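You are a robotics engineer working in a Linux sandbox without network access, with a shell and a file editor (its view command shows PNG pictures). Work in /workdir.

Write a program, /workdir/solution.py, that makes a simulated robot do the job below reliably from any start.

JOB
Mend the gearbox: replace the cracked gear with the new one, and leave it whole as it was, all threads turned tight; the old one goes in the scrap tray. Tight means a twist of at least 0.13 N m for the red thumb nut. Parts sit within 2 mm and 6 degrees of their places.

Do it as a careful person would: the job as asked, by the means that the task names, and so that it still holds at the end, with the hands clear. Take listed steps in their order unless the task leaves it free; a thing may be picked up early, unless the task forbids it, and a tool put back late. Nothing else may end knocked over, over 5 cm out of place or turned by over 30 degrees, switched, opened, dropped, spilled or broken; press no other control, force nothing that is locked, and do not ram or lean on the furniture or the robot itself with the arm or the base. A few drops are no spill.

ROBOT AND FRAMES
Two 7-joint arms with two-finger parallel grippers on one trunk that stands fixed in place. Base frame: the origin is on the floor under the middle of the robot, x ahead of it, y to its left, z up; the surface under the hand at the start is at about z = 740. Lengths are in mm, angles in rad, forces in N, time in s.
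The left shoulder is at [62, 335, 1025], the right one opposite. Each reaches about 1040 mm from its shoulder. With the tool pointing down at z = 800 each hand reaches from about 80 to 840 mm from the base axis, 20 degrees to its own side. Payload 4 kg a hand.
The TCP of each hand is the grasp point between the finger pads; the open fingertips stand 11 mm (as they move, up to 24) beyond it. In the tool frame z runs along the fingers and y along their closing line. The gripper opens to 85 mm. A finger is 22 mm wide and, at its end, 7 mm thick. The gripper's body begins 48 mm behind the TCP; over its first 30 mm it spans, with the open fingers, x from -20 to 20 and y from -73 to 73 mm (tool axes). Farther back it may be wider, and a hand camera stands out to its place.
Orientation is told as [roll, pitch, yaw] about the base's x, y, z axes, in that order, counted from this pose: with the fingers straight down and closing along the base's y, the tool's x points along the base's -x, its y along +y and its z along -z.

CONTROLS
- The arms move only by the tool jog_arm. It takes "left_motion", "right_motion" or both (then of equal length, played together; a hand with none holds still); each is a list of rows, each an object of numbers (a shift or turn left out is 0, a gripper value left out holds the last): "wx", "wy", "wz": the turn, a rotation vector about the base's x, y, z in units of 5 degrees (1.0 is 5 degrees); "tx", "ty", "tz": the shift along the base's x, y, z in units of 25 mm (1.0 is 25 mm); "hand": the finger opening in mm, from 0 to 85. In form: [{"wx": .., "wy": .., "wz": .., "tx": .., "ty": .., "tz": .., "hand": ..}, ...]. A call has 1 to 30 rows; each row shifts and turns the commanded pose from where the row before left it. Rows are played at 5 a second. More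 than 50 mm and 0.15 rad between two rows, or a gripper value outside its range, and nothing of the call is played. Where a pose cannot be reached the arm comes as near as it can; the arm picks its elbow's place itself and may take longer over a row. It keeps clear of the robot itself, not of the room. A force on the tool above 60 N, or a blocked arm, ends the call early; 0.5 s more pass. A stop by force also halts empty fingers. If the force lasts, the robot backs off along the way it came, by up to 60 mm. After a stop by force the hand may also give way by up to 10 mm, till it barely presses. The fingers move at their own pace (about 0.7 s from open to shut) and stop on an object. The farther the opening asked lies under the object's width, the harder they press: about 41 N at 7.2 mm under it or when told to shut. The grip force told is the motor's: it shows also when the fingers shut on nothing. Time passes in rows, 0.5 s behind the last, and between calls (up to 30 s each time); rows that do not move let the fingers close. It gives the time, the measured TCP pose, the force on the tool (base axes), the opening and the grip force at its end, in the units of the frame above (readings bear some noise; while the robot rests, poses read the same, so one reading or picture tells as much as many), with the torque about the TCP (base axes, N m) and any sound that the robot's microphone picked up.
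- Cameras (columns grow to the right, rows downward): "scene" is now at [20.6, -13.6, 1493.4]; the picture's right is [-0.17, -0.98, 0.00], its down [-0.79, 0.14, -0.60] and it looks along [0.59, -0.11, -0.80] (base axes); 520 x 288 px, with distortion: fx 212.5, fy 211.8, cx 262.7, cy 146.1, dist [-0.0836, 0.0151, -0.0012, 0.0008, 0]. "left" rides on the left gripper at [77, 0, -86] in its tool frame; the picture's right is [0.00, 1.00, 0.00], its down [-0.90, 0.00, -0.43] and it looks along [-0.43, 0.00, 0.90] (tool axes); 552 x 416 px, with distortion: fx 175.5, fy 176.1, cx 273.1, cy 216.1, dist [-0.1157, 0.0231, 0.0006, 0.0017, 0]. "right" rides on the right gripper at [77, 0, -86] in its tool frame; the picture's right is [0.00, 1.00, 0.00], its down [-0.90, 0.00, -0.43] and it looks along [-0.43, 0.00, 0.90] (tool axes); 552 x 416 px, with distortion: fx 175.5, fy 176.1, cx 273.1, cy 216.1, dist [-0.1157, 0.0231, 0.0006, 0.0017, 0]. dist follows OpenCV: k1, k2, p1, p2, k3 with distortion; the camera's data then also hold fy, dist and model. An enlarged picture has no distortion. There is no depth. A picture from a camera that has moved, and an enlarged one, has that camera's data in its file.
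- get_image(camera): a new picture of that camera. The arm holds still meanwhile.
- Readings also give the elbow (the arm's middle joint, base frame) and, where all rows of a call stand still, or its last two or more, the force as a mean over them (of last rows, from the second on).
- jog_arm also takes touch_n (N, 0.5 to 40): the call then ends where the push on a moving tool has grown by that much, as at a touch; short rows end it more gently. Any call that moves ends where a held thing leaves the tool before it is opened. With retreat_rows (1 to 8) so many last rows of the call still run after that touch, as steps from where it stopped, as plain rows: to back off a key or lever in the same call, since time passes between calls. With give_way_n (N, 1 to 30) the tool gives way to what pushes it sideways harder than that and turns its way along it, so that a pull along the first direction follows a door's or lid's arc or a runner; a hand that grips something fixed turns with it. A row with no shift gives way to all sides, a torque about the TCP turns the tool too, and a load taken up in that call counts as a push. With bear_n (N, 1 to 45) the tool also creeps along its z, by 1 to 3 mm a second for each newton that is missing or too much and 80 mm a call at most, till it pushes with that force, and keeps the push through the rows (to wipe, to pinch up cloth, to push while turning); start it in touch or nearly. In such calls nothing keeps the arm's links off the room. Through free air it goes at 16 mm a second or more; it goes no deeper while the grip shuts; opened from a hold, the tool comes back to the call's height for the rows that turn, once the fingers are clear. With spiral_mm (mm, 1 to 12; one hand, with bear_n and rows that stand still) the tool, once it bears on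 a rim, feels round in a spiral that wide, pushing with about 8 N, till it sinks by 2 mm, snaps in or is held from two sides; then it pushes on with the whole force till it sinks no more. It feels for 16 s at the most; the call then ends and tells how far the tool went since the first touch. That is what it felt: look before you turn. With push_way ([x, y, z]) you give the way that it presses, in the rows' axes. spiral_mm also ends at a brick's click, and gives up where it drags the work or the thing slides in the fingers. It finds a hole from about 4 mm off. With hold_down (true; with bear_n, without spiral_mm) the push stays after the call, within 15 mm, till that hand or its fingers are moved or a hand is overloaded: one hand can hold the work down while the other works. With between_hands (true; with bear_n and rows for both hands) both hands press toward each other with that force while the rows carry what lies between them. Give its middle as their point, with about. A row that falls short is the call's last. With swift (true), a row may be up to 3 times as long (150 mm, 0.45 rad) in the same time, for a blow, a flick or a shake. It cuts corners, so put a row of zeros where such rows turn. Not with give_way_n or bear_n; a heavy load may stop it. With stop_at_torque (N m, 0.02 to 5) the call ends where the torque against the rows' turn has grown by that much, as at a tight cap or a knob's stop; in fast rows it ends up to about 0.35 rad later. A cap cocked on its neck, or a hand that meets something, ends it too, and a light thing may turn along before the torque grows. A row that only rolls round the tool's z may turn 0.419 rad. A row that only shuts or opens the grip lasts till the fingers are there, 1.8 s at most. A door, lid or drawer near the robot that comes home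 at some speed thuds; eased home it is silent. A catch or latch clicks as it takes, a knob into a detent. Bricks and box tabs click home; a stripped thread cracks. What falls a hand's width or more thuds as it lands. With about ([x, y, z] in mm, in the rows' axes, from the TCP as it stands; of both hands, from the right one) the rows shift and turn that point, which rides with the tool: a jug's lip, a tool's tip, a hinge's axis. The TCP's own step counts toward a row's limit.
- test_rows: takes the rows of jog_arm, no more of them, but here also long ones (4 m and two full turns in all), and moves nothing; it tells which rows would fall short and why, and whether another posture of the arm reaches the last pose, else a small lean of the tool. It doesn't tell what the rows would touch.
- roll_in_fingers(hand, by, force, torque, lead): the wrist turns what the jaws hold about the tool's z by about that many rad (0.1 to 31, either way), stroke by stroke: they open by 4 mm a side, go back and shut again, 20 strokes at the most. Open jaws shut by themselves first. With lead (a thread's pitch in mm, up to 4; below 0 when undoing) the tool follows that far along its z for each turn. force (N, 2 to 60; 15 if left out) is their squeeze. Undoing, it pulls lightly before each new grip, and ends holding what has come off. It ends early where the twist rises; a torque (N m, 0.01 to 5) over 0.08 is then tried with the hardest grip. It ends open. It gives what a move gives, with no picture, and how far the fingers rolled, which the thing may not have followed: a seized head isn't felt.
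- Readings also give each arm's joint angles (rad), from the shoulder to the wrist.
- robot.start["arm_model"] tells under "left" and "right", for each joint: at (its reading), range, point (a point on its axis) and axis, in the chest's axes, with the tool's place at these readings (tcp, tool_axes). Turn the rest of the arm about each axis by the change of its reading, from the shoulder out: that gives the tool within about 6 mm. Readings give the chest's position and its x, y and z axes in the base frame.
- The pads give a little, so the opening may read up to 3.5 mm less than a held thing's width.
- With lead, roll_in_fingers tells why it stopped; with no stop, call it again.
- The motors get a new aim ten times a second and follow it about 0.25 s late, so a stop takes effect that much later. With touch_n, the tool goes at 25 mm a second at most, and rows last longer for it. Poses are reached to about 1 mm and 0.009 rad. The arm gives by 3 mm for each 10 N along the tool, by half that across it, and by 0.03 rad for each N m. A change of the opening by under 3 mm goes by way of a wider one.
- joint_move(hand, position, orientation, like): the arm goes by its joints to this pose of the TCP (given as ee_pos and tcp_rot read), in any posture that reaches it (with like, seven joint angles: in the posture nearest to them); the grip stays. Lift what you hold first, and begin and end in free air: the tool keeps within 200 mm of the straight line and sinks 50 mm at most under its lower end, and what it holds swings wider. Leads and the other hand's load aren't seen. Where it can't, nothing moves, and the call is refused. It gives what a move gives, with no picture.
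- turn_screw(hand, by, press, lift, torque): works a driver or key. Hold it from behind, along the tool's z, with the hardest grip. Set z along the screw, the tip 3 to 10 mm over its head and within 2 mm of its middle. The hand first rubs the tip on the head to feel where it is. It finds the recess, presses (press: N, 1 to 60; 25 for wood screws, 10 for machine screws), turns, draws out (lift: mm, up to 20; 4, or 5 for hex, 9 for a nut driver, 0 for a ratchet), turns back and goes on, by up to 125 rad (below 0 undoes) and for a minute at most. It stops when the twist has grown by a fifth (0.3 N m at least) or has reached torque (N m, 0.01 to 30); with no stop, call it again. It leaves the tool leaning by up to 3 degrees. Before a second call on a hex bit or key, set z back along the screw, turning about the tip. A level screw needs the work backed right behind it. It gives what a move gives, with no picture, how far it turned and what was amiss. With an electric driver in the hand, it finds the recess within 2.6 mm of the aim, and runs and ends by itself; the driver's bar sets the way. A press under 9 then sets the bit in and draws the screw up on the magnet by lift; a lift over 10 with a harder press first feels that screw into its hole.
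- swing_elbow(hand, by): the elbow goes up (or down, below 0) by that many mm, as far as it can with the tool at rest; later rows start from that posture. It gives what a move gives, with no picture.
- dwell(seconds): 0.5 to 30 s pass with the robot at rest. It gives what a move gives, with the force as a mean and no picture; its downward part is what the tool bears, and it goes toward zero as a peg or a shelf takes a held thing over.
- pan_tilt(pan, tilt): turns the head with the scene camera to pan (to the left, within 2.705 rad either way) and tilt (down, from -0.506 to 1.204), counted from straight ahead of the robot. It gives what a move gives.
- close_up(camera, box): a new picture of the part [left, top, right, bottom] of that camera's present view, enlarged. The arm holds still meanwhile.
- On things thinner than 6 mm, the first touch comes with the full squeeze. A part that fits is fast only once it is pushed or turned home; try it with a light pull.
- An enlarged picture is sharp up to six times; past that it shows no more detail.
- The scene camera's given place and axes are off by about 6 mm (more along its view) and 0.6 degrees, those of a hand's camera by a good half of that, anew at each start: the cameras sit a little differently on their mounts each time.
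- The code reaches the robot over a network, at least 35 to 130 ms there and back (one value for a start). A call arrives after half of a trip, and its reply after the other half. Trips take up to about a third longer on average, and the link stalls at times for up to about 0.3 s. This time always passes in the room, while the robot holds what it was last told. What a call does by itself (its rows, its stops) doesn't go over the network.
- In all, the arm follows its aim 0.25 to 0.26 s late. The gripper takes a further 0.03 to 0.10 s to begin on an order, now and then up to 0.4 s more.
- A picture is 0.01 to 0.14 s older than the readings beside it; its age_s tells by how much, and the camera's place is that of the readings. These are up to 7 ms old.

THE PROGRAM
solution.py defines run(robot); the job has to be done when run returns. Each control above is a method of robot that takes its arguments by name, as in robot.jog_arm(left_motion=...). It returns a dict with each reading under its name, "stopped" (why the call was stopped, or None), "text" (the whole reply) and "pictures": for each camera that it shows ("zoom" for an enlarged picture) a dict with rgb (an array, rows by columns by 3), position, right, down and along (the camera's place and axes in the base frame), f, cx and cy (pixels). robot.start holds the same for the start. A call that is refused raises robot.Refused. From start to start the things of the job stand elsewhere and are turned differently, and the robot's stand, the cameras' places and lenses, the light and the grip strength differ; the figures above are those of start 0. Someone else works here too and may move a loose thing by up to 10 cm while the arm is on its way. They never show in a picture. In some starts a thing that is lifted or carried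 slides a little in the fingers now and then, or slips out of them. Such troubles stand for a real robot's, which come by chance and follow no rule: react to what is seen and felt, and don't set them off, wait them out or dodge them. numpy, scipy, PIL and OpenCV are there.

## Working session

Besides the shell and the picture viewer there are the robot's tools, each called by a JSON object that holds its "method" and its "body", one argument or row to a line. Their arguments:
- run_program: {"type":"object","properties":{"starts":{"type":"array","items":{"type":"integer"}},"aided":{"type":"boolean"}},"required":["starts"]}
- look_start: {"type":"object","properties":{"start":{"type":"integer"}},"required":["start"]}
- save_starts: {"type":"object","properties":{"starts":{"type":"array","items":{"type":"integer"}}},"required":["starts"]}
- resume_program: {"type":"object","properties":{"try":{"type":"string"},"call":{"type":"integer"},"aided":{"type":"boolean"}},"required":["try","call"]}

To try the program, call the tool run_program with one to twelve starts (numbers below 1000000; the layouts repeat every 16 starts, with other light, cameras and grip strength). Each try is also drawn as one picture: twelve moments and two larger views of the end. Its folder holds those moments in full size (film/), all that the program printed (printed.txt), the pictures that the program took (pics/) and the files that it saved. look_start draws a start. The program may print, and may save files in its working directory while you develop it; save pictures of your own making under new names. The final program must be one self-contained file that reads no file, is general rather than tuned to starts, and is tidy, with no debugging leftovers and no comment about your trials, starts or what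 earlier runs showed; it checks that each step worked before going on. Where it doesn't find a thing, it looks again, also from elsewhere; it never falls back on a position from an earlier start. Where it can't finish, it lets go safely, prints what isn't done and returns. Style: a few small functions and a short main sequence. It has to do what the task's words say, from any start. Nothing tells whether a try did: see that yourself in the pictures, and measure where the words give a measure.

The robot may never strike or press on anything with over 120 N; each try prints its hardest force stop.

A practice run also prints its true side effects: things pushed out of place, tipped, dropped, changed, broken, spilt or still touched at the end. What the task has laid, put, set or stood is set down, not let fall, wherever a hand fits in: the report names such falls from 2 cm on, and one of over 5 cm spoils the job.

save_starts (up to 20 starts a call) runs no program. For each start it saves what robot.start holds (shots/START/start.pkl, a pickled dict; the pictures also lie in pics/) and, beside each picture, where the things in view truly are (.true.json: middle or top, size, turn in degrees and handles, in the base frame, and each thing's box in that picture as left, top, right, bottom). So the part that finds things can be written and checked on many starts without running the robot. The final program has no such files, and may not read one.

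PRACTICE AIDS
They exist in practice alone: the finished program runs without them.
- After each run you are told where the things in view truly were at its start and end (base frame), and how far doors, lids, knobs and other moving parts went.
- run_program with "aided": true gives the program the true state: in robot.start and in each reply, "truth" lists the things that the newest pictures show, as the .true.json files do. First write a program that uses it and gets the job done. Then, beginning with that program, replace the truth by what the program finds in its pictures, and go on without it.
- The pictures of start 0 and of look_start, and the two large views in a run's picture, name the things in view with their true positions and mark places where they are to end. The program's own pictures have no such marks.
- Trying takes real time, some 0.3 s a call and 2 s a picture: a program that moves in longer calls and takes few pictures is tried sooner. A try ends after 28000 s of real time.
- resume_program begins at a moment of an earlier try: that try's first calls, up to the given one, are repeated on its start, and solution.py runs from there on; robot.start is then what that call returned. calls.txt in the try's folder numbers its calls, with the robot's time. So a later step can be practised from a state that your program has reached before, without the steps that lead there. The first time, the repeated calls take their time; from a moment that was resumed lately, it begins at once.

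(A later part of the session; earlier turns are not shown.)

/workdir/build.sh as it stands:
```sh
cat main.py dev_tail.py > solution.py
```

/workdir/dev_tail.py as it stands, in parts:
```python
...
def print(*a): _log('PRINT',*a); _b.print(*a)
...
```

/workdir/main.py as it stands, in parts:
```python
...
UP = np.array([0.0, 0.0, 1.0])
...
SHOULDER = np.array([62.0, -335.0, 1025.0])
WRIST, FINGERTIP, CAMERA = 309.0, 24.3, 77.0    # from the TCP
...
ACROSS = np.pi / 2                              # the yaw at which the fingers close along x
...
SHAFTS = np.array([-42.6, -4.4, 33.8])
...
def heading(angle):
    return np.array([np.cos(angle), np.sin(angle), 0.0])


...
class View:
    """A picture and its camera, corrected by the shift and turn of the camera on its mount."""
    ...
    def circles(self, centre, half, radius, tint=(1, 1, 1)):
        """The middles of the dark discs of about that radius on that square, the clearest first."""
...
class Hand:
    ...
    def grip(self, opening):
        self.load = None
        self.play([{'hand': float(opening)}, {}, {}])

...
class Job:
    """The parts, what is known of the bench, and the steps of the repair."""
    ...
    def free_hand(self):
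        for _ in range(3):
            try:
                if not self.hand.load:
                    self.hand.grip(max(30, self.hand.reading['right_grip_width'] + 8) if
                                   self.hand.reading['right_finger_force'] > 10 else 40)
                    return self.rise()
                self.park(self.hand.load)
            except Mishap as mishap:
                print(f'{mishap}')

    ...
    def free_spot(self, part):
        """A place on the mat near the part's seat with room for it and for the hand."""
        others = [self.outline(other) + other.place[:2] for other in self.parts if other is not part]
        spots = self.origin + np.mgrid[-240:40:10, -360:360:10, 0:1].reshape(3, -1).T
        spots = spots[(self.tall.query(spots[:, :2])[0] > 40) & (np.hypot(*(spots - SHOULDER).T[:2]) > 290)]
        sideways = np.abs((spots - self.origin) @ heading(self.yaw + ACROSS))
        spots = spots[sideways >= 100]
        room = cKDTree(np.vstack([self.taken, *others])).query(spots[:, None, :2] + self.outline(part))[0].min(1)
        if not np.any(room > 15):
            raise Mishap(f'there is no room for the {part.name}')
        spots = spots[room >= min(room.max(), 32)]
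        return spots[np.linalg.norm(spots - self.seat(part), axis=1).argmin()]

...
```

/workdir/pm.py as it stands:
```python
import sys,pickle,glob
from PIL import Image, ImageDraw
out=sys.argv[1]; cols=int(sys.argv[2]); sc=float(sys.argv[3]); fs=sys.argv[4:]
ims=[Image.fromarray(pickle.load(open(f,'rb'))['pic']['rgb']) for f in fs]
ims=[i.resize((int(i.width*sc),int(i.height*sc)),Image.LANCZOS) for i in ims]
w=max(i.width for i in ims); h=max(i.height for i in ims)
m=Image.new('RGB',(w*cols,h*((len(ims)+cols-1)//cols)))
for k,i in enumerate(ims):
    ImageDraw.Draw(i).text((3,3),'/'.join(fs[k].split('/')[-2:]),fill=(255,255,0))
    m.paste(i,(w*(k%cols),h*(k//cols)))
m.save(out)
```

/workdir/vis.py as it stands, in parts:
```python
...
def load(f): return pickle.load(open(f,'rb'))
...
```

View /workdir/m1.png

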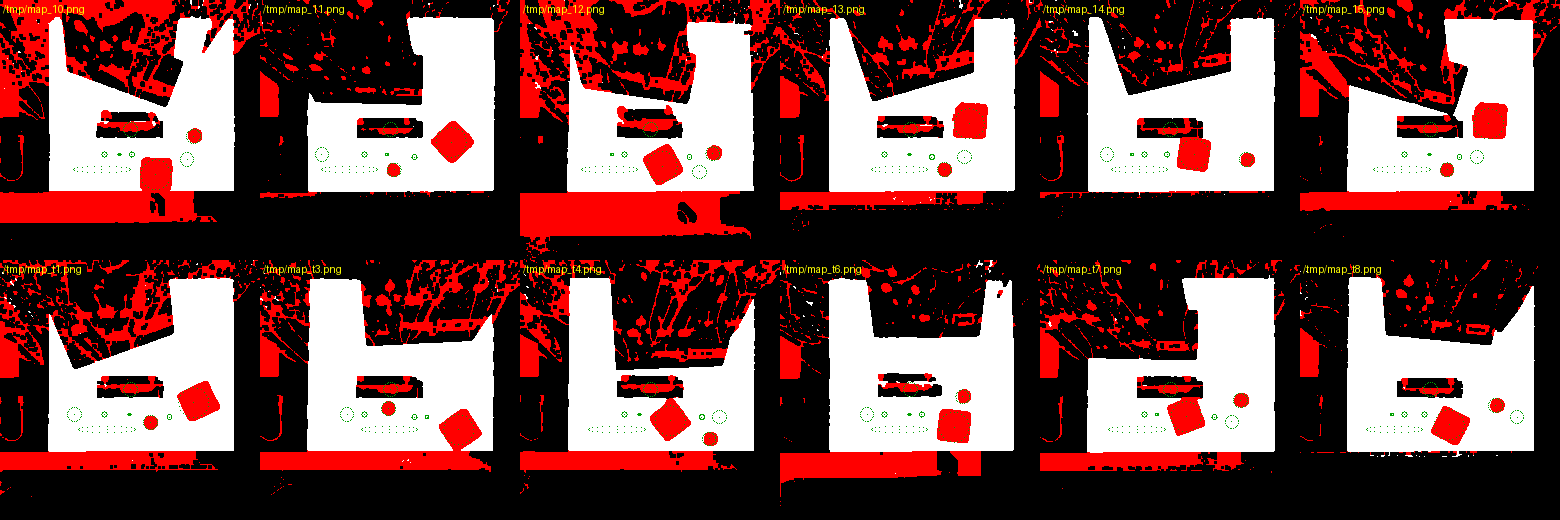

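```bash
cd /workdir; python3 - <<'E'
s=open('main.py').read()
a=s.index("        spots = self.origin + np.mgrid"); b=s.index("        room = cKDTree")
s=s[:a]+'''        spots = self.origin + np.mgrid[-240:0:10, -360:360:10, 0:1].reshape(3, -1).T
        spots = spots[(np.abs((spots - self.origin) @ heading(self.yaw + ACROSS)) > 98)
                      & (self.tall.query((spots - CAMERA * heading(self.yaw))[:, :2])[0] > 50)
                      & (np.hypot(*(spots - SHOULDER).T[:2]) > 290)]
'''+s[b:]
s=s.replace('''                    self.hand.grip(max(30, self.hand.reading['right_grip_width'] + 8) if
                                   self.hand.reading['right_finger_force'] > 10 else 40)
''','''                    self.hand.grip(np.clip(self.hand.reading['right_grip_width'] + 12, 30, 85))
''')
open('main.py','w').write(s)
E
python3 t6.py | grep -v holes | cut -c1-8,150-; sh build.sh
```

```text
_start1 ][-160   90][-100    0][-100  220][1.57, 0.0] [1.57, 0.0] 1.6
start10 00][-160  110][-100   40][-120 -230][1.57, 0.0] [0.97, 0.0] 1.6
start11 ][-160  160][-100   10][-100  270][1.57, 0.0] [1.57, 0.0] 1.6
start12 00][-160  160][-100  150][-170 -200][1.57, 0.0] [1.57, 0.0] 1.8
start13 .57, 0.0] [1.57, 0.0] 1.6
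start14 ][-160  120][-100  150][-100  250][1.57, 0.0] [0.77, 0.0] 1.4
start15 -160  110][-100    0][-100 -180][1.57, 0.0] [1.57, 0.0] 1.8
_start3 00][-150    0][-100 -150][-100  170][0.37, 0.0] [1.57, 0.0] 1.9
_start4 60  130][-100   40][-100 -270][1.17, 0.18] [1.57, 0.0] 1.7
_start6 00][-160   40][-100    0][-100  170][1.57, 0.0] [1.57, 0.0] 1.5
_start7 00][-160  130][-100   50][-130 -250][1.57, 0.0] [0.97, 0.0] 1.4
_start8 -160  140][-100  150][-100  270][1.57, 0.0] [1.57, 0.0] 1.6
None [ar
None [ar
None [ar
```

{"method": "run_program", "body": {
  "starts": [16,20,22,27]
}}

```text
start 16: the program ran to its end; ended at 1240 s after 519 calls; force stops 0; side effects: none; picture: runs/012_start16/film.png
truly, at the start (base frame, mm): white gear middle [584.0, -26.0, 799.0], turned -90.0 degrees; new gear middle [476.0, -207.0, 749.0], turned 113.0 degrees; green gear middle [584.0, -103.0, 808.0], turned -90.0 degrees; bridge bar middle [584.0, -60.0, 826.0], turned -90.0 degrees; red thumb nut middle [584.0, 42.0, 836.0], turned -90.0 degrees; red thumb nut middle [584.0, -162.0, 836.0], turned -90.0 degrees; cracked gear middle [584.0, -64.0, 794.0], turned -90.0 degrees; scrap tray top [609.0, -295.0, 744.0], turned -94.0 degrees; motor pinion middle [584.0, 12.0, 781.0], turned to 0.0 degrees (shut 0.0, open 360.0); scrap tray middle [609.0, -295.0, 754.0], turned -94.0 degrees
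truly, at the end (base frame, mm): white gear middle [584.0, -26.0, 799.0], turned -107.0 degrees; new gear middle [584.0, -64.0, 794.0], turned 142.0 degrees; green gear middle [584.0, -102.0, 808.0], turned -74.0 degrees; bridge bar middle [584.0, -60.0, 826.0], turned -90.0 degrees; red thumb nut middle [584.0, 42.0, 836.0], turned -123.0 degrees; red thumb nut middle [584.0, -162.0, 836.0], turned -84.0 degrees; cracked gear middle [610.0, -295.0, 753.0], turned -90.0 degrees; scrap tray top [609.0, -295.0, 744.0], turned -94.0 degrees; motor pinion middle [584.0, 12.0, 781.0], turned to 31.6 degrees (shut 0.0, open 360.0); black lead middle [442.0, 412.0, 743.0]; black plug middle [550.0, 457.0, 745.0], turned -90.0 degrees; blue lead middle [442.0, 572.0, 743.0]; black plug middle [550.0, 367.0, 745.0], turned -90.0 degrees; blue plug middle [550.0, 527.0, 745.0], turned -90.0 degrees; scrap tray middle [609.0, -295.0, 754.0], turned -94.0 degrees
truly, parts that move: motor pinion turns from 0 (shut) to 360 (open) degrees: 0 at the start, 0 to 31.6 on the way, 31.6 at the end
the thumb nut does not get tight
The gearbox is mended and the cracked gear lies in the scrap tray.

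start 20: the program ran to its end; ended at 653 s after 319 calls; force stops 0; side effects: none; picture: runs/012_start20/film.png
truly, at the start (base frame, mm): white gear middle [484.0, -76.0, 799.0], turned -90.0 degrees; new gear middle [286.0, -353.0, 749.0], turned -80.0 degrees; green gear middle [484.0, -152.0, 808.0], turned -90.0 degrees; bridge bar middle [484.0, -110.0, 826.0], turned -90.0 degrees; red thumb nut middle [484.0, -8.0, 836.0], turned -90.0 degrees; red thumb nut middle [484.0, -212.0, 836.0], turned -90.0 degrees; cracked gear middle [484.0, -114.0, 794.0], turned -90.0 degrees; scrap tray top [359.0, -188.0, 744.0], turned -53.0 degrees; motor pinion middle [484.0, -38.0, 781.0], turned to 0.0 degrees (shut 0.0, open 360.0); scrap tray middle [359.0, -188.0, 754.0], turned -53.0 degrees; gearbox leaflet middle [665.0, -182.0, 873.0], turned -88.0 degrees; black plug middle [450.0, 317.0, 745.0], turned -90.0 degrees; black lead middle [341.0, 362.0, 743.0]
truly, at the end (base frame, mm): white gear middle [484.0, -76.0, 799.0], turned -90.0 degrees; new gear middle [385.0, 150.0, 749.0], turned -78.0 degrees; green gear middle [385.0, -380.0, 753.0], turned -90.0 degrees; bridge bar middle [324.0, 20.0, 744.0], turned -90.0 degrees; red thumb nut middle [385.0, -11.0, 746.0], turned -157.0 degrees; red thumb nut middle [384.0, -309.0, 746.0], turned -157.0 degrees; cracked gear middle [360.0, -187.0, 753.0], turned -67.0 degrees; scrap tray top [359.0, -188.0, 744.0], turned -53.0 degrees; motor pinion middle [484.0, -38.0, 781.0], turned to 0.0 degrees (shut 0.0, open 360.0); scrap tray middle [359.0, -188.0, 754.0], turned -53.0 degrees; gearbox leaflet middle [665.0, -182.0, 873.0], turned -88.0 degrees; black plug middle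 [450.0, 407.0, 745.0], turned -90.0 degrees; blue plug middle [450.0, 477.0, 745.0], turned -90.0 degrees; black lead middle [341.0, 362.0, 743.0]; blue lead middle [342.0, 522.0, 743.0]; black plug middle [450.0, 317.0, 745.0], turned -90.0 degrees
truly, parts that move: motor pinion turns from 0 (shut) to 360 (open) degrees: 0 at the start, 0 to 0 on the way, 0 at the end
the new gear needs a fresh grip
the new gear has shifted in the fingers
the new gear has shifted in the fingers
the new gear has shifted in the fingers
the new gear has shifted in the fingers
the new gear has shifted in the fingers
Stopped: the new gear has shifted in the fingers. Not done:
  put on new gear
  put on green gear
  put on sleeve
  put on bar
  put on thumb nut
  put on thumb nut

start 22: the program ran to its end; ended at 762 s after 386 calls; force stops 0; side effects: none; picture: runs/012_start22/film.png
truly, at the start (base frame, mm): white gear middle [534.0, -26.0, 799.0], turned -90.0 degrees; new gear middle [506.0, -279.0, 749.0], turned 77.0 degrees; green gear middle [534.0, -102.0, 808.0], turned -90.0 degrees; bridge bar middle [534.0, -60.0, 826.0], turned -90.0 degrees; red thumb nut middle [534.0, 42.0, 836.0], turned -90.0 degrees; red thumb nut middle [534.0, -162.0, 836.0], turned -90.0 degrees; cracked gear middle [534.0, -64.0, 794.0], turned -90.0 degrees; scrap tray top [385.0, -234.0, 744.0], turned -7.0 degrees; motor pinion middle [534.0, 12.0, 781.0], turned to 0.0 degrees (shut 0.0, open 360.0); scrap tray middle [385.0, -234.0, 754.0], turned -7.0 degrees
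truly, at the end (base frame, mm): white gear middle [534.0, -26.0, 799.0], turned -61.0 degrees; new gear middle [534.0, -64.0, 794.0], turned 60.0 degrees; green gear middle [534.0, -103.0, 808.0], turned -73.0 degrees; brass sleeve middle [434.0, -57.0, 749.0], turned -170.0 degrees; bridge bar middle [374.0, -20.0, 744.0], turned -90.0 degrees; red thumb nut middle [435.0, 40.0, 746.0], turned -156.0 degrees; red thumb nut middle [435.0, -128.0, 746.0], turned -156.0 degrees; cracked gear middle [385.0, -233.0, 753.0], turned -90.0 degrees; scrap tray top [385.0, -234.0, 744.0], turned -7.0 degrees; motor pinion middle [534.0, 12.0, 781.0], turned to -59.2 degrees (shut 0.0, open 360.0); scrap tray middle [385.0, -234.0, 754.0], turned -7.0 degrees; black lead middle [391.0, 412.0, 743.0]; black plug middle [500.0, 457.0, 745.0], turned -90.0 degrees; black plug middle [500.0, 367.0, 745.0], turned -90.0 degrees; blue plug middle [500.0, 527.0, 745.0], turned -90.0 degrees; blue lead middle [392.0, 572.0, 743.0]
truly, parts that move: motor pinion turns from 0 (shut) to 360 (open) degrees: 0 at the start, -59.2 to 12.2 on the way, -59.2 at the end
the green gear has shifted in the fingers
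the sleeve has shifted in the fingers
the sleeve has shifted in the fingers
the sleeve has shifted in the fingers
the sleeve has shifted in the fingers
the sleeve has shifted in the fingers
the sleeve has shifted in the fingers
Stopped: the sleeve has shifted in the fingers. Not done:
  put on sleeve
  put on bar
  put on thumb nut
  put on thumb nut

start 27: the program ran to its end; ended at 634 s after 350 calls; force stops 0; side effects: none; picture: runs/012_start27/film.png
truly, at the start (base frame, mm): white gear middle [434.0, -26.0, 799.0], turned -90.0 degrees; new gear middle [273.0, -76.0, 749.0], turned -135.0 degrees; green gear middle [434.0, -103.0, 808.0], turned -90.0 degrees; bridge bar middle [434.0, -60.0, 826.0], turned -90.0 degrees; red thumb nut middle [434.0, 42.0, 836.0], turned -90.0 degrees; red thumb nut middle [434.0, -162.0, 836.0], turned -90.0 degrees; cracked gear middle [434.0, -64.0, 794.0], turned -90.0 degrees; scrap tray top [383.0, -305.0, 744.0], turned 44.0 degrees; scrap tray middle [383.0, -305.0, 754.0], turned 44.0 degrees; gearbox leaflet middle [634.0, 22.0, 873.0], turned -91.0 degrees; motor pinion middle [434.0, 12.0, 781.0], turned to 0.0 degrees (shut 0.0, open 360.0)
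truly, at the end (base frame, mm): white gear middle [434.0, -26.0, 799.0], turned -90.0 degrees; new gear middle [273.0, -76.0, 749.0], turned -135.0 degrees; green gear middle [333.0, 212.0, 753.0], turned -89.0 degrees; brass sleeve middle [334.0, -48.0, 749.0], turned -90.0 degrees; bridge bar middle [276.0, 100.0, 744.0], turned -90.0 degrees; red thumb nut middle [334.0, 41.0, 746.0], turned -157.0 degrees; red thumb nut middle [336.0, -162.0, 746.0], turned -157.0 degrees; cracked gear middle [384.0, -305.0, 753.0], turned -90.0 degrees; scrap tray top [383.0, -305.0, 744.0], turned 44.0 degrees; motor pinion middle [434.0, 12.0, 781.0], turned to 0.0 degrees (shut 0.0, open 360.0); black plug middle [400.0, 457.0, 745.0], turned -90.0 degrees; black plug middle [400.0, 367.0, 745.0], turned -90.0 degrees; motor stand middle [549.0, 447.0, 806.0], turned -90.0 degrees; black lead middle [292.0, 412.0, 743.0]; blue plug middle [400.0, 527.0, 745.0], turned -90.0 degrees; scrap tray middle [383.0, -305.0, 754.0], turned 44.0 degrees
truly, parts that move: motor pinion turns from 0 (shut) to 360 (open) degrees: 0 at the start, 0 to 0 on the way, 0 at the end
the cracked gear is not in sight
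the cracked gear is not in sight
the cracked gear is not in sight
the cracked gear is not in sight
the cracked gear is not in sight
the cracked gear is not in sight
Stopped: the cracked gear is not in sight. Not done:
  scrap cracked gear
  put on new gear
  put on green gear
  put on sleeve
  put on bar
  put on thumb nut
  put on thumb nut
```

```bash
cd /workdir; grep "#" runs/012_start16/log.txt | head -3; grep -n "screw_on " runs/012_start16/log.txt | sed -n '14,24p' | cut -c1-330; grep -n "PRINT" runs/012_start16/log.txt;  grep -n "screw_on " runs/012_start16/log.txt | tail -22 | cut -c1-330; tail -1 runs/012_start16/log.txt
```

```text
  # find_gearbox ([584.32, -59.96, 740.06], np.float64(1.5694), [-1.1599, -0.1266, 0.4082, -0.0001, 0.0074, -0.0047], [477.0, -209.0, 740.0], [607.0, -297.0, 740.0])
  # free_spot ('thumb nut', [-100.0, -80.0, 0.0])
  # free_spot ('thumb nut', [-100.0, 100.0, 0.0])
360:335 put_on:thumb>screw_on 693.8 [583.8, -162.2, 855.9] [0.002, -0.003, 0.552] F [-0.7, -3.2, 0.8] w 18.6 39.0 j7 -2.169 el [299, -40, 1214] 
362:337 put_on:thumb>screw_on 699.8 [584.4, -161.8, 855.3] [0.002, -0.002, 0.551] F [-1.5, -3.3, 0.1] w 17.9 38.9 j7 -2.171 el [299, -38, 1214] 
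364:339 put_on:thumb>screw_on 705.8 [584.1, -161.8, 855.1] [0.0, -0.003, 0.552] F [1.5, -2.6, -0.1] w 17.9 39.0 j7 -2.171 el [298, -40, 1214] 
366:341 put_on:thumb>screw_on 711.8 [583.7, -162.0, 855.5] [-0.002, -0.002, 0.543] F [-0.5, -3.7, -0.2] w 18.3 38.5 j7 -2.183 el [297, -39, 1210] 
368:343 put_on:thumb>screw_on 716.9 [583.8, -161.9, 855.5] [0.003, 0.0, 2.96] F [-0.6, 0.6, -0.2] w 18.8 38.5 j7 -0.735 el [353, -309, 1322] ['stopped in row 2 (right hand): the torque grew by the amount asked; the commanded pose is now the measured one']
370:345 put_on:thumb>screw_on 719.8 [584.1, -162.0, 855.8] [0.005, -0.001, 1.998] F [-0.3, 0.5, 0.6] w 18.7 38.3 j7 -1.251 el [317, -192, 1330] 
371:346 put_on:thumb>screw_on 733.6 [583.9, -162.0, 855.3] [-0.001, -0.004, 0.496] F [0.1, -0.06, -0.14] w 28.2 0.1 j7 -2.536 el [305, -135, 1310] ['fingers rolled: 1.257', 'strokes: 3', 'stopped: the twist at the wrist rose to the torque asked for']
394:366 put_on:thumb>screw_on 770.6 [583.9, 41.7, 861.7] [0.0, -0.002, 0.55] F [-1.7, -2.4, -0.1] w 17.9 38.8 j7 -2.899 el [296, -57, 1243] 
396:368 put_on:thumb>screw_on 776.9 [584.0, 41.7, 861.5] [0.002, 0.003, 0.55] F [-2.3, -1.3, 0.9] w 18.6 38.7 j7 -2.899 el [294, -55, 1240] 
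398:370 put_on:thumb>screw_on 783.2 [584.0, 41.7, 859.3] [0.005, 0.002, 0.55] F [-3.0, -3.4, -0.3] w 18.5 38.5 j7 -2.889 el [293, -55, 1236] 
400:372 put_on:thumb>screw_on 790.1 [584.1, 42.2, 859.6] [-0.004, -0.005, 0.545] F [-2.6, -2.9, -0.5] w 18.4 39.5 j7 -2.896 el [291, -55, 1245] 
426:PRINT the thumb nut does not get tight
549:PRINT The gearbox is mended and the cracked gear lies in the scrap tray.
505:475 put_on:thumb>screw_on 1093.2 [584.6, 42.1, 859.3] [-0.002, -0.007, 0.55] F [2.6, -0.6, -0.6] w 18.1 39.2 j7 -2.733 el [269, -6, 1192] 
507:477 put_on:thumb>screw_on 1099.6 [584.0, 42.2, 859.8] [-0.003, -0.001, 0.555] F [-0.8, -1.4, 0.0] w 18.3 38.7 j7 -2.733 el [272, -5, 1189] 
509:479 put_on:thumb>screw_on 1105.8 [584.0, 42.1, 857.9] [-0.002, -0.003, 0.553] F [-0.2, -1.4, -0.5] w 18.4 38.8 j7 -2.733 el [276, -6, 1191] 
511:481 put_on:thumb>screw_on 1113.5 [583.8, 42.0, 858.1] [0.002, 0.002, 0.541] F [-2.7, -2.9, -0.9] w 18.4 38.7 j7 -2.745 el [276, -7, 1191] 
513:483 put_on:thumb>screw_on 1120.5 [583.9, 41.9, 859.0] [0.0, -0.002, 0.559] F [-0.5, -1.6, -0.2] w 18.5 38.6 j7 -2.73 el [275, -6, 1192] 
515:485 put_on:thumb>screw_on 1126.6 [583.6, 41.9, 857.7] [-0.002, 0.0, 0.544] F [-2.4, -3.7, 0.5] w 18.5 38.9 j7 -2.74 el [273, -8, 1189] 
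517:487 put_on:thumb>screw_on 1132.9 [583.2, 41.7, 857.7] [0.0, -0.002, 0.546] F [-4.9, -2.7, 1.5] w 18.5 38.7 j7 -2.738 el [272, -5, 1192] 
519:489 put_on:thumb>screw_on 1139.4 [583.8, 41.9, 856.3] [-0.002, -0.002, 0.558] F [-0.4, -2.0, 0.6] w 18.6 38.1 j7 -2.726 el [272, -7, 1187] 
521:491 put_on:thumb>screw_on 1145.8 [584.1, 42.2, 856.8] [0.0, 0.002, 0.546] F [0.9, -1.7, 0.7] w 18.4 39.0 j7 -2.742 el [274, -7, 1186] 
523:493 put_on:thumb>screw_on 1152.6 [583.5, 41.8, 856.8] [0.002, 0.003, 0.556] F [-2.9, -1.2, 0.5] w 18.6 38.3 j7 -2.733 el [276, -8, 1190] 
525:495 put_on:thumb>screw_on 1159.6 [584.1, 42.2, 855.2] [0.0, 0.0, 0.546] F [2.3, -0.8, -1.8] w 18.2 38.7 j7 -2.742 el [275, -6, 1188] 
527:497 put_on:thumb>screw_on 1167.2 [584.3, 42.3, 855.3] [-0.002, 0.0, 0.552] F [2.3, 2.1, -1.1] w 18.6 38.6 j7 -2.738 el [271, -8, 1189] 
529:499 put_on:thumb>screw_on 1174.2 [583.9, 42.1, 857.3] [-0.003, 0.002, 0.55] F [1.0, -0.3, 0.0] w 19.5 38.6 j7 -2.742 el [274, -6, 1191] 
531:501 put_on:thumb>screw_on 1181.0 [584.7, 42.4, 856.7] [0.002, -0.002, 0.553] F [-0.4, 0.0, 1.1] w 19.5 38.7 j7 -2.74 el [276, -12, 1190] 
533:503 put_on:thumb>screw_on 1187.2 [585.1, 42.7, 854.6] [0.0, -0.005, 0.557] F [0.7, 1.5, 0.4] w 19.0 38.6 j7 -2.733 el [274, -11, 1187] 
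535:505 put_on:thumb>screw_on 1193.3 [584.2, 42.2, 856.7] [-0.002, 0.0, 0.55] F [-0.5, -1.8, 1.0] w 19.1 38.4 j7 -2.742 el [276, -7, 1189] 
537:507 put_on:thumb>screw_on 1199.5 [585.1, 42.4, 856.8] [0.006, -0.002, 0.546] F [0.7, 1.3, 1.6] w 19.3 38.9 j7 -2.745 el [275, -8, 1193] 
539:509 put_on:thumb>screw_on 1206.0 [584.0, 41.9, 854.8] [0.002, 0.0, 0.55] F [-0.2, -1.5, -0.6] w 19.2 38.4 j7 -2.74 el [278, -9, 1192] 
541:511 put_on:thumb>screw_on 1213.1 [584.1, 42.0, 854.8] [0.0, -0.002, 0.551] F [0.6, -1.3, -4.2] w 18.9 39.1 j7 -2.74 el [274, -8, 1192] 
543:513 put_on:thumb>screw_on 1220.1 [584.2, 42.6, 854.7] [0.0, -0.004, 1.164] F [-2.1, -0.6, 0.0] w 19.3 38.9 j7 -2.267 el [289, -52, 1239] ['stopped in row 8 (right hand): the torque grew by the amount asked; the commanded pose is now the measured one']
545:515 put_on:thumb>screw_on 1223.9 [584.0, 42.2, 854.7] [0.002, -0.002, 2.012] F [0.8, 0.8, 0.4] w 19.1 38.9 j7 -1.67 el [334, -118, 1264] 
546:516 put_on:thumb>screw_on 1234.8 [584.0, 42.3, 854.7] [0.002, -0.005, 2.024] F [-0.08, -0.16, 0.17] w 28.8 0.0 j7 -1.656 el [334, -118, 1264] ['fingers rolled: 0.017', 'strokes: 2', 'stopped: the twist at the wrist rose to the torque asked for']
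cpu 8.498782235
```

```bash
cd /workdir; python3 pm.py m1.png 5 0.55 $(ls runs/012_start16/*sits_true*.pkl) $(ls runs/012_start20/*sits_true*.pkl | head -2) $(ls runs/012_start22/*sits_true*.pkl | head -5) $(ls runs/012_start27/*scrap*sight*.pkl | head -2); cat > t8.py <<'E'
import glob,sys
from main import *
from vis import load
np.set_printoptions(precision=2,suppress=True,linewidth=220)
class R: start=load('shots/0/start.pkl')
j=Job(R); P={p.name.split()[0]:p for p in j.parts}
for f in sorted(glob.glob(sys.argv[1])):
    d=load(f); part=P[f.split('put_on_')[1].split('-')[0]]
    bore=np.array(d['r']['right_ee_pos'])-(FINGERTIP+part.reach-part.height)*UP+(part is j.bar)*SHAFTS[1]*heading(d['yaw'])
    print(f[5:40],[(c-bore)[:2] for c in View(d['pic'],d['mount']).circles(bore,10,part.bore)])
E
python3 t8.py 'runs/012*/*sits_true*.pkl'
```

```text
012_start16/019_put_on_new-g-sits_t [array([-0.26,  1.05])]
012_start16/021_put_on_green-g-sits [array([-0.24,  1.06])]
012_start16/023_put_on_sleeve-g-sit [array([-0.1 ,  0.36]), array([0.62, 8.71])]
012_start16/025_put_on_bar-g-sits_t [array([-0.01,  1.35])]
012_start16/027_put_on_thumb-g-sits [array([-0.16,  1.23])]
012_start16/029_put_on_thumb-g-sits [array([ 0.62, -0.58])]
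012_start16/030_put_on_thumb-g-sits [array([0.01, 0.91])]
012_start20/020_put_on_new-g-sits_t []
012_start20/022_put_on_new-g-sits_t []
012_start20/024_put_on_new-g-sits_t []
012_start20/026_put_on_new-g-sits_t []
012_start20/028_put_on_new-g-sits_t []
012_start22/019_put_on_new-g-sits_t [array([-0.52,  1.88])]
012_start22/021_put_on_green-g-sits [array([-0.58,  2.76]), array([-9.34, -8.75])]
012_start22/023_put_on_green-g-sits [array([-0.4 ,  1.15])]
012_start22/025_put_on_sleeve-g-sit [array([-4.66, -7.3 ])]
012_start22/027_put_on_sleeve-g-sit [array([-4.54, -7.66])]
012_start22/029_put_on_sleeve-g-sit [array([-4.71, -7.42])]
012_start22/031_put_on_sleeve-g-sit [array([-4.89, -8.29]), array([-0.94,  9.63])]
012_start22/033_put_on_sleeve-g-sit [array([-4.71, -6.65])]
012_start22/035_put_on_sleeve-g-sit [array([-4.58, -7.71])]
```

View /workdir/m1.png

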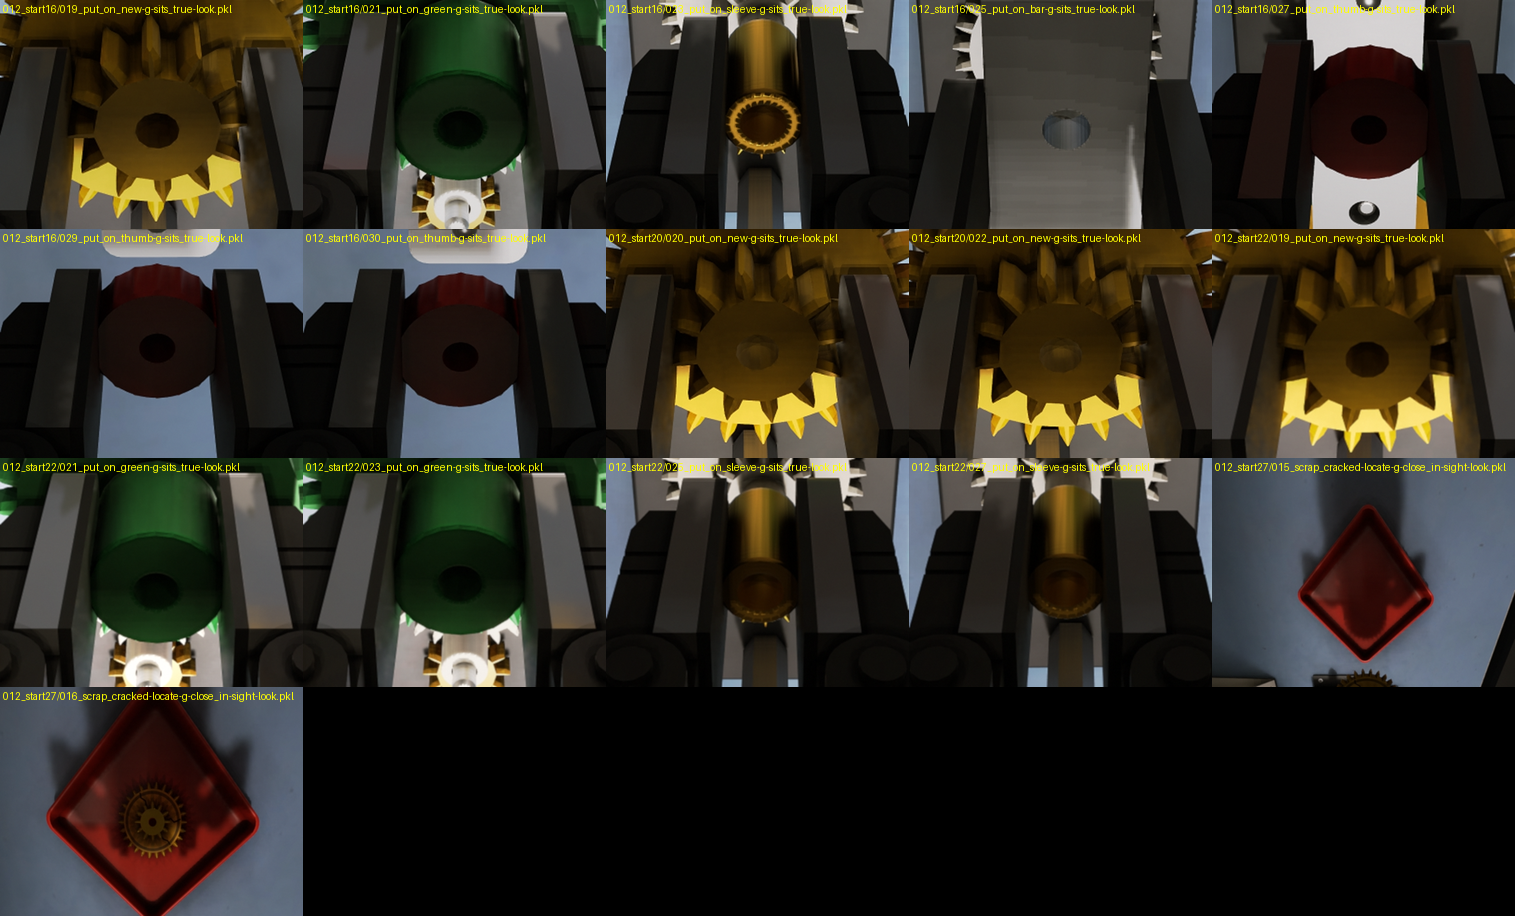

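```bash
cd /workdir; sed -n '322,346p;384,432p' runs/012_start16/log.txt | grep -v regrip | cut -c1-300 | sed 's/put_on:thumb>//'; grep -c "unscrew " runs/012_start16/log.txt;  grep "unscrew" runs/012_start16/log.txt | sed -n '1,40p' | grep -v regrip | cut -c1-200 | sed 's/take_off:thumb>grasp>//' | tail -12
```

```text
298 grasp>settle>go 602.1 [484.4, -137.8, 767.1] [-0.004, 0.0, 0.766] F [-0.4, -0.6, -0.2] w 32.5 0.0 j7 -1.913 el [246, -25, 1247] 
299 grasp>settle>go 603.1 [484.0, -138.9, 765.8] [0.002, -0.007, 0.775] F [0.1, -0.2, -0.1] w 32.5 0.0 j7 -1.89 el [248, -22, 1245] 
300 grasp>settle>go 604.2 [484.5, -138.0, 765.9] [0.005, 0.005, 0.775] F [0.4, 0.4, -0.3] w 32.5 0.1 j7 -1.908 el [249, -24, 1244] 
301 grasp>settle>go 605.2 [483.2, -138.0, 766.0] [-0.003, 0.0, 0.766] F [0.2, 0.7, -0.4] w 32.5 0.1 j7 -1.913 el [243, -22, 1245] 
302 grasp>grip 606.8 [483.3, -138.0, 766.0] [-0.003, 0.0, 0.766] F [0.08, 0.1, -0.35] w 18.5 39.0 j7 -1.913 el [243, -22, 1245] 
303 grasp>rise>go 609.5 [483.3, -137.2, 889.8] [-0.002, 0.0, 0.766] F [0.1, -0.5, -0.1] w 18.5 38.5 j7 -2.065 el [200, -49, 1308] 
304 go 611.4 [584.1, -163.2, 890.3] [-0.002, 0.0, 1.572] F [1.3, 0.6, -0.2] w 18.5 38.8 j7 -1.532 el [294, -159, 1328] 
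305 PIC 027_put_on_thumb-g-sits_true-look.pkl [244, 227, 301, 275]
  # sits_true ('thumb nut', True)
306 screw_on>settle>go 613.7 [584.2, -161.8, 870.5] [0.003, 0.0, 2.948] F [1.2, 0.7, 0.1] w 18.5 38.9 j7 -0.702 el [346, -300, 1330] 
307 screw_on>settle>go 614.8 [584.0, -161.9, 870.1] [0.007, -0.002, 2.948] F [-0.7, 0.0, 1.2] w 18.5 38.7 j7 -0.703 el [349, -296, 1330] 
308 screw_on>lower>go 616.4 [584.1, -162.0, 861.2] [-0.002, -0.002, 2.947] F [-0.2, 0.9, 0.1] w 18.5 38.4 j7 -0.7 el [352, -301, 1328] ["stopped in row 5 (right hand): touch lies on the row's lin"]
309 screw_on 619.0 [583.8, -161.8, 860.9] [-0.005, 0.005, 0.547] F [-4.2, -2.4, -1.6] w 17.7 38.5 j7 -2.171 el [298, -34, 1205] 
311 screw_on 625.5 [584.5, -161.8, 860.9] [-0.007, -0.003, 0.554] F [-0.8, 0.0, -0.4] w 18.0 38.6 j7 -2.162 el [298, -37, 1206] 
313 screw_on 631.8 [583.7, -162.1, 860.3] [-0.005, -0.002, 0.541] F [-0.5, -3.2, -0.1] w 18.4 39.0 j7 -2.171 el [297, -34, 1205] 
315 screw_on 637.7 [584.8, -161.4, 859.7] [-0.001, -0.008, 0.555] F [3.3, -1.0, -0.7] w 18.7 38.5 j7 -2.154 el [299, -36, 1210] 
317 screw_on 642.8 [583.8, -162.0, 858.9] [-0.005, -0.011, 2.177] F [0.7, 0.5, -0.7] w 18.4 39.2 j7 -1.126 el [323, -218, 1334] ['stopped in row 5 (right hand): the torque grew by the amount asked; the commanded pose is now the measured one']
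319 screw_on 648.2 [583.6, -162.0, 860.4] [-0.004, -0.005, 0.553] F [-0.8, -0.5, 2.7] w 18.1 38.4 j7 -2.162 el [298, -33, 1214] 
321 screw_on 654.2 [583.7, -162.2, 858.1] [-0.002, -0.005, 0.541] F [-1.9, -2.5, 0.1] w 18.3 39.2 j7 -2.173 el [298, -36, 1214] 
357 grasp>grip 756.0 [485.2, 39.8, 766.4] [0.001, -0.001, 0.77] F [-0.14, -0.12, 0.33] w 18.3 38.6 j7 -2.751 el [259, -60, 1273] 
358 grasp>rise>go 758.7 [485.4, 40.0, 889.9] [0.001, -0.001, 0.77] F [-0.4, -0.8, 0.7] w 18.3 39.3 j7 -2.812 el [228, -90, 1327] 
359 go 760.8 [584.0, 41.9, 890.8] [-0.002, -0.004, 1.571] F [0.1, 0.3, 0.1] w 18.3 39.0 j7 -2.222 el [344, -152, 1275] 
360 PIC 029_put_on_thumb-g-sits_true-look.pkl [244, 227, 301, 275]
  # sits_true ('thumb nut', True)
361 screw_on>settle>go 763.1 [585.1, 41.7, 870.1] [-0.003, -0.005, 2.946] F [-0.2, 0.4, -0.4] w 18.3 39.2 j7 -1.21 el [422, -226, 1208] 
362 screw_on>settle>go 764.2 [584.4, 42.1, 869.5] [0.006, 0.003, 2.955] F [-0.3, 0.1, 0.5] w 18.3 38.9 j7 -1.208 el [422, -227, 1209] 
363 screw_on>settle>go 765.3 [583.7, 42.1, 870.2] [-0.004, 0.005, 2.946] F [0.0, -0.3, 0.1] w 18.3 38.6 j7 -1.22 el [424, -227, 1208] 
364 screw_on>settle>go 766.4 [584.8, 42.0, 869.9] [-0.004, -0.005, 2.955] F [-1.5, -0.2, 0.0] w 18.3 38.6 j7 -1.201 el [428, -227, 1208] 
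365 screw_on>lower>go 768.0 [584.4, 41.9, 862.0] [0.005, -0.003, 2.955] F [-0.3, -0.4, 0.8] w 17.9 39.2 j7 -1.204 el [422, -225, 1207] ["stopped in row 5 (right hand): touch lies on the row's lin"]
366 screw_on 770.6 [583.9, 41.7, 861.7] [0.0, -0.002, 0.55] F [-1.7, -2.4, -0.1] w 17.9 38.8 j7 -2.899 el [296, -57, 1243] 
368 screw_on 776.9 [584.0, 41.7, 861.5] [0.002, 0.003, 0.55] F [-2.3, -1.3, 0.9] w 18.6 38.7 j7 -2.899 el [294, -55, 1240] 
370 screw_on 783.2 [584.0, 41.7, 859.3] [0.005, 0.002, 0.55] F [-3.0, -3.4, -0.3] w 18.5 38.5 j7 -2.889 el [293, -55, 1236] 
372 screw_on 790.1 [584.1, 42.2, 859.6] [-0.004, -0.005, 0.545] F [-2.6, -2.9, -0.5] w 18.4 39.5 j7 -2.896 el [291, -55, 1245] 
374 screw_on 796.7 [584.1, 42.1, 859.4] [0.002, -0.002, 0.553] F [-0.4, -2.1, 0.9] w 18.6 38.5 j7 -2.883 el [293, -52, 1243] 
376 screw_on 802.7 [583.9, 41.8, 860.2] [-0.002, -0.003, 0.555] F [-2.1, -4.0, 0.4] w 18.4 38.6 j7 -2.885 el [291, -51, 1241] 
378 screw_on 808.9 [583.3, 41.6, 858.7] [0.004, 0.0, 0.537] F [-3.3, -2.6, 0.5] w 18.5 38.7 j7 -2.897 el [292, -52, 1239] 
380 screw_on 815.5 [584.2, 42.1, 859.3] [-0.002, 0.0, 0.562] F [-0.1, -1.6, 0.3] w 18.1 39.1 j7 -2.88 el [291, -50, 1237] 
382 screw_on 821.9 [583.0, 41.4, 859.9] [0.0, 0.005, 0.546] F [-3.5, -3.7, 0.5] w 18.4 39.5 j7 -2.894 el [291, -52, 1236] 
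384 screw_on 828.5 [583.6, 41.6, 858.4] [-0.002, 0.005, 0.543] F [-3.2, -2.9, 0.6] w 18.5 38.9 j7 -2.899 el [295, -52, 1240] 
386 screw_on 834.9 [583.8, 41.8, 858.0] [0.0, -0.002, 0.555] F [-1.5, -3.9, 0.6] w 18.4 38.8 j7 -2.882 el [292, -54, 1240] 
388 screw_on 840.9 [584.0, 42.1, 857.7] [-0.002, 0.0, 0.55] F [-0.3, -3.2, -0.6] w 18.4 38.7 j7 -2.889 el [292, -51, 1238] 
390 screw_on 847.4 [583.9, 41.9, 857.6] [0.002, 0.002, 0.548] F [-1.0, -2.2, 0.7] w 18.6 38.7 j7 -2.887 el [296, -51, 1237] 
392 screw_on 852.6 [584.0, 41.6, 857.5] [-0.002, -0.002, 1.674] F [0.3, -1.4, 0.4] w 18.3 38.3 j7 -2.115 el [347, -145, 1267] ['stopped in row 7 (right hand): the torque grew by the amount asked; the commanded pose is now the measured one']
394 screw_on 855.3 [583.8, 42.6, 857.2] [0.002, -0.002, 2.0] F [-0.3, 1.3, 1.2] w 19.8 38.5 j7 -1.895 el [371, -168, 1260] 
395 screw_on 869.5 [584.1, 42.0, 857.1] [0.005, 0.003, 1.054] F [-0.14, 0.03, -0.04] w 29.7 0.1 j7 -2.674 el [341, -132, 1266] ['fingers rolled: 2.007', 'strokes: 2']
396 screw_on 890.6 [584.2, 42.4, 857.1] [0.002, 0.003, 1.159] F [0.21, 0.18, -0.03] w 28.3 0.1 j7 -2.522 el [333, -115, 1265] ['fingers rolled: 2.007', 'strokes: 2']
397 screw_on 911.7 [584.0, 41.8, 856.8] [0.003, -0.002, 1.262] F [0.01, -0.26, -0.02] w 29.6 0.1 j7 -2.386 el [327, -109, 1262] ['fingers rolled: 2.007', 'strokes: 2']
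PRINT the thumb nut does not get tight
398 free_hand>grip 913.1 [584.0, 41.8, 856.8] [0.003, -0.002, 1.262] F [0.09, -0.33, 0.2] w 41.8 0.1 j7 -2.384 el [327, -109, 1262] 
399 free_hand>rise>go 914.6 [584.2, 41.8, 890.5] [0.003, -0.002, 1.262] F [-0.1, 0.1, -0.3] w 41.8 0.0 j7 -2.391 el [323, -116, 1272] 
400 grasp>go 915.9 [584.7, 41.6, 889.9] [-0.004, 0.0, 1.571] F [0.4, 0.2, -0.5] w 41.8 0.1 j7 -2.187 el [338, -141, 1275] 
401 grasp>grip 917.3 [584.8, 42.4, 889.6] [-0.002, 0.002, 1.571] F [0.23, -0.14, -0.1] w 32.5 0.0 j7 -2.187 el [339, -140, 1276] 
402 grasp>lower>go 919.5 [584.2, 41.0, 855.8] [-0.002, 0.002, 1.571] F [0.6, -0.9, 0.2] w 32.5 0.0 j7 -2.185 el [342, -136, 1267] 
403 grasp>settle>go 920.6 [584.7, 42.5, 856.4] [-0.004, 0.002, 1.571] F [0.9, 0.3, -0.6] w 32.5 0.0 j7 -2.187 el [344, -134, 1265] 
93
62 unscrew 115.3 [584.2, -162.0, 859.2] [0.002, 0.002, 2.949] F [0.0, 0.76, -6.8] w 18.7 38.6 j7 -0.99 el [381, -372, 1291] 
63 unscrew 116.1 [584.2, -162.0, 859.2] [0.002, 0.003, 2.949] F [-1.1, -0.5, 0.2] w 18.7 38.8 j7 -0.99 el [381, -373, 1290] 
65 unscrew 122.5 [584.1, -162.0, 860.3] [0.002, 0.0, 2.95] F [-0.05, 1.15, -7.31] w 18.3 38.3 j7 -0.965 el [382, -365, 1296] 
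66 unscrew 123.4 [584.2, -161.9, 860.3] [0.005, 0.0, 2.95] F [0.0, 0.6, -0.9] w 18.3 38.8 j7 -0.965 el [381, -366, 1295] 
68 unscrew 129.8 [584.3, -162.0, 860.7] [0.004, 0.0, 2.951] F [0.48, 1.23, -6.56] w 18.4 38.3 j7 -0.946 el [378, -363, 1299] 
69 unscrew 130.7 [584.3, -162.0, 860.7] [0.005, 0.002, 2.95] F [-1.7, -0.8, 1.2] w 18.4 38.9 j7 -0.948 el [381, -361, 1296] 
71 unscrew 136.9 [584.2, -162.0, 859.9] [0.0, 0.003, 2.96] F [0.99, 2.97, -6.97] w 18.1 39.4 j7 -0.923 el [379, -359, 1299] 
72 unscrew 137.7 [584.1, -162.0, 859.9] [0.0, 0.004, 2.957] F [-0.5, 2.9, -0.1] w 18.1 38.6 j7 -0.925 el [374, -358, 1306] 
74 unscrew 144.7 [584.9, -162.2, 859.9] [0.0, -0.002, 2.944] F [1.1, 1.72, -8.66] w 18.5 39.2 j7 -0.915 el [377, -354, 1301] 
75 unscrew 145.7 [584.8, -162.2, 859.9] [-0.002, 0.0, 2.944] F [-0.2, 1.3, -0.5] w 18.5 38.8 j7 -0.915 el [374, -357, 1306] 
77 unscrew 152.0 [583.6, -161.8, 861.1] [0.0, -0.002, 2.962] F [-0.52, 2.81, -4.33] w 18.0 38.9 j7 -0.89 el [373, -350, 1304] 
78 unscrew 152.8 [583.6, -161.8, 861.0] [0.002, 0.0, 2.958] F [-3.8, -0.2, 2.2] w 18.0 39.1 j7 -0.892 el [373, -350, 1304] 
```

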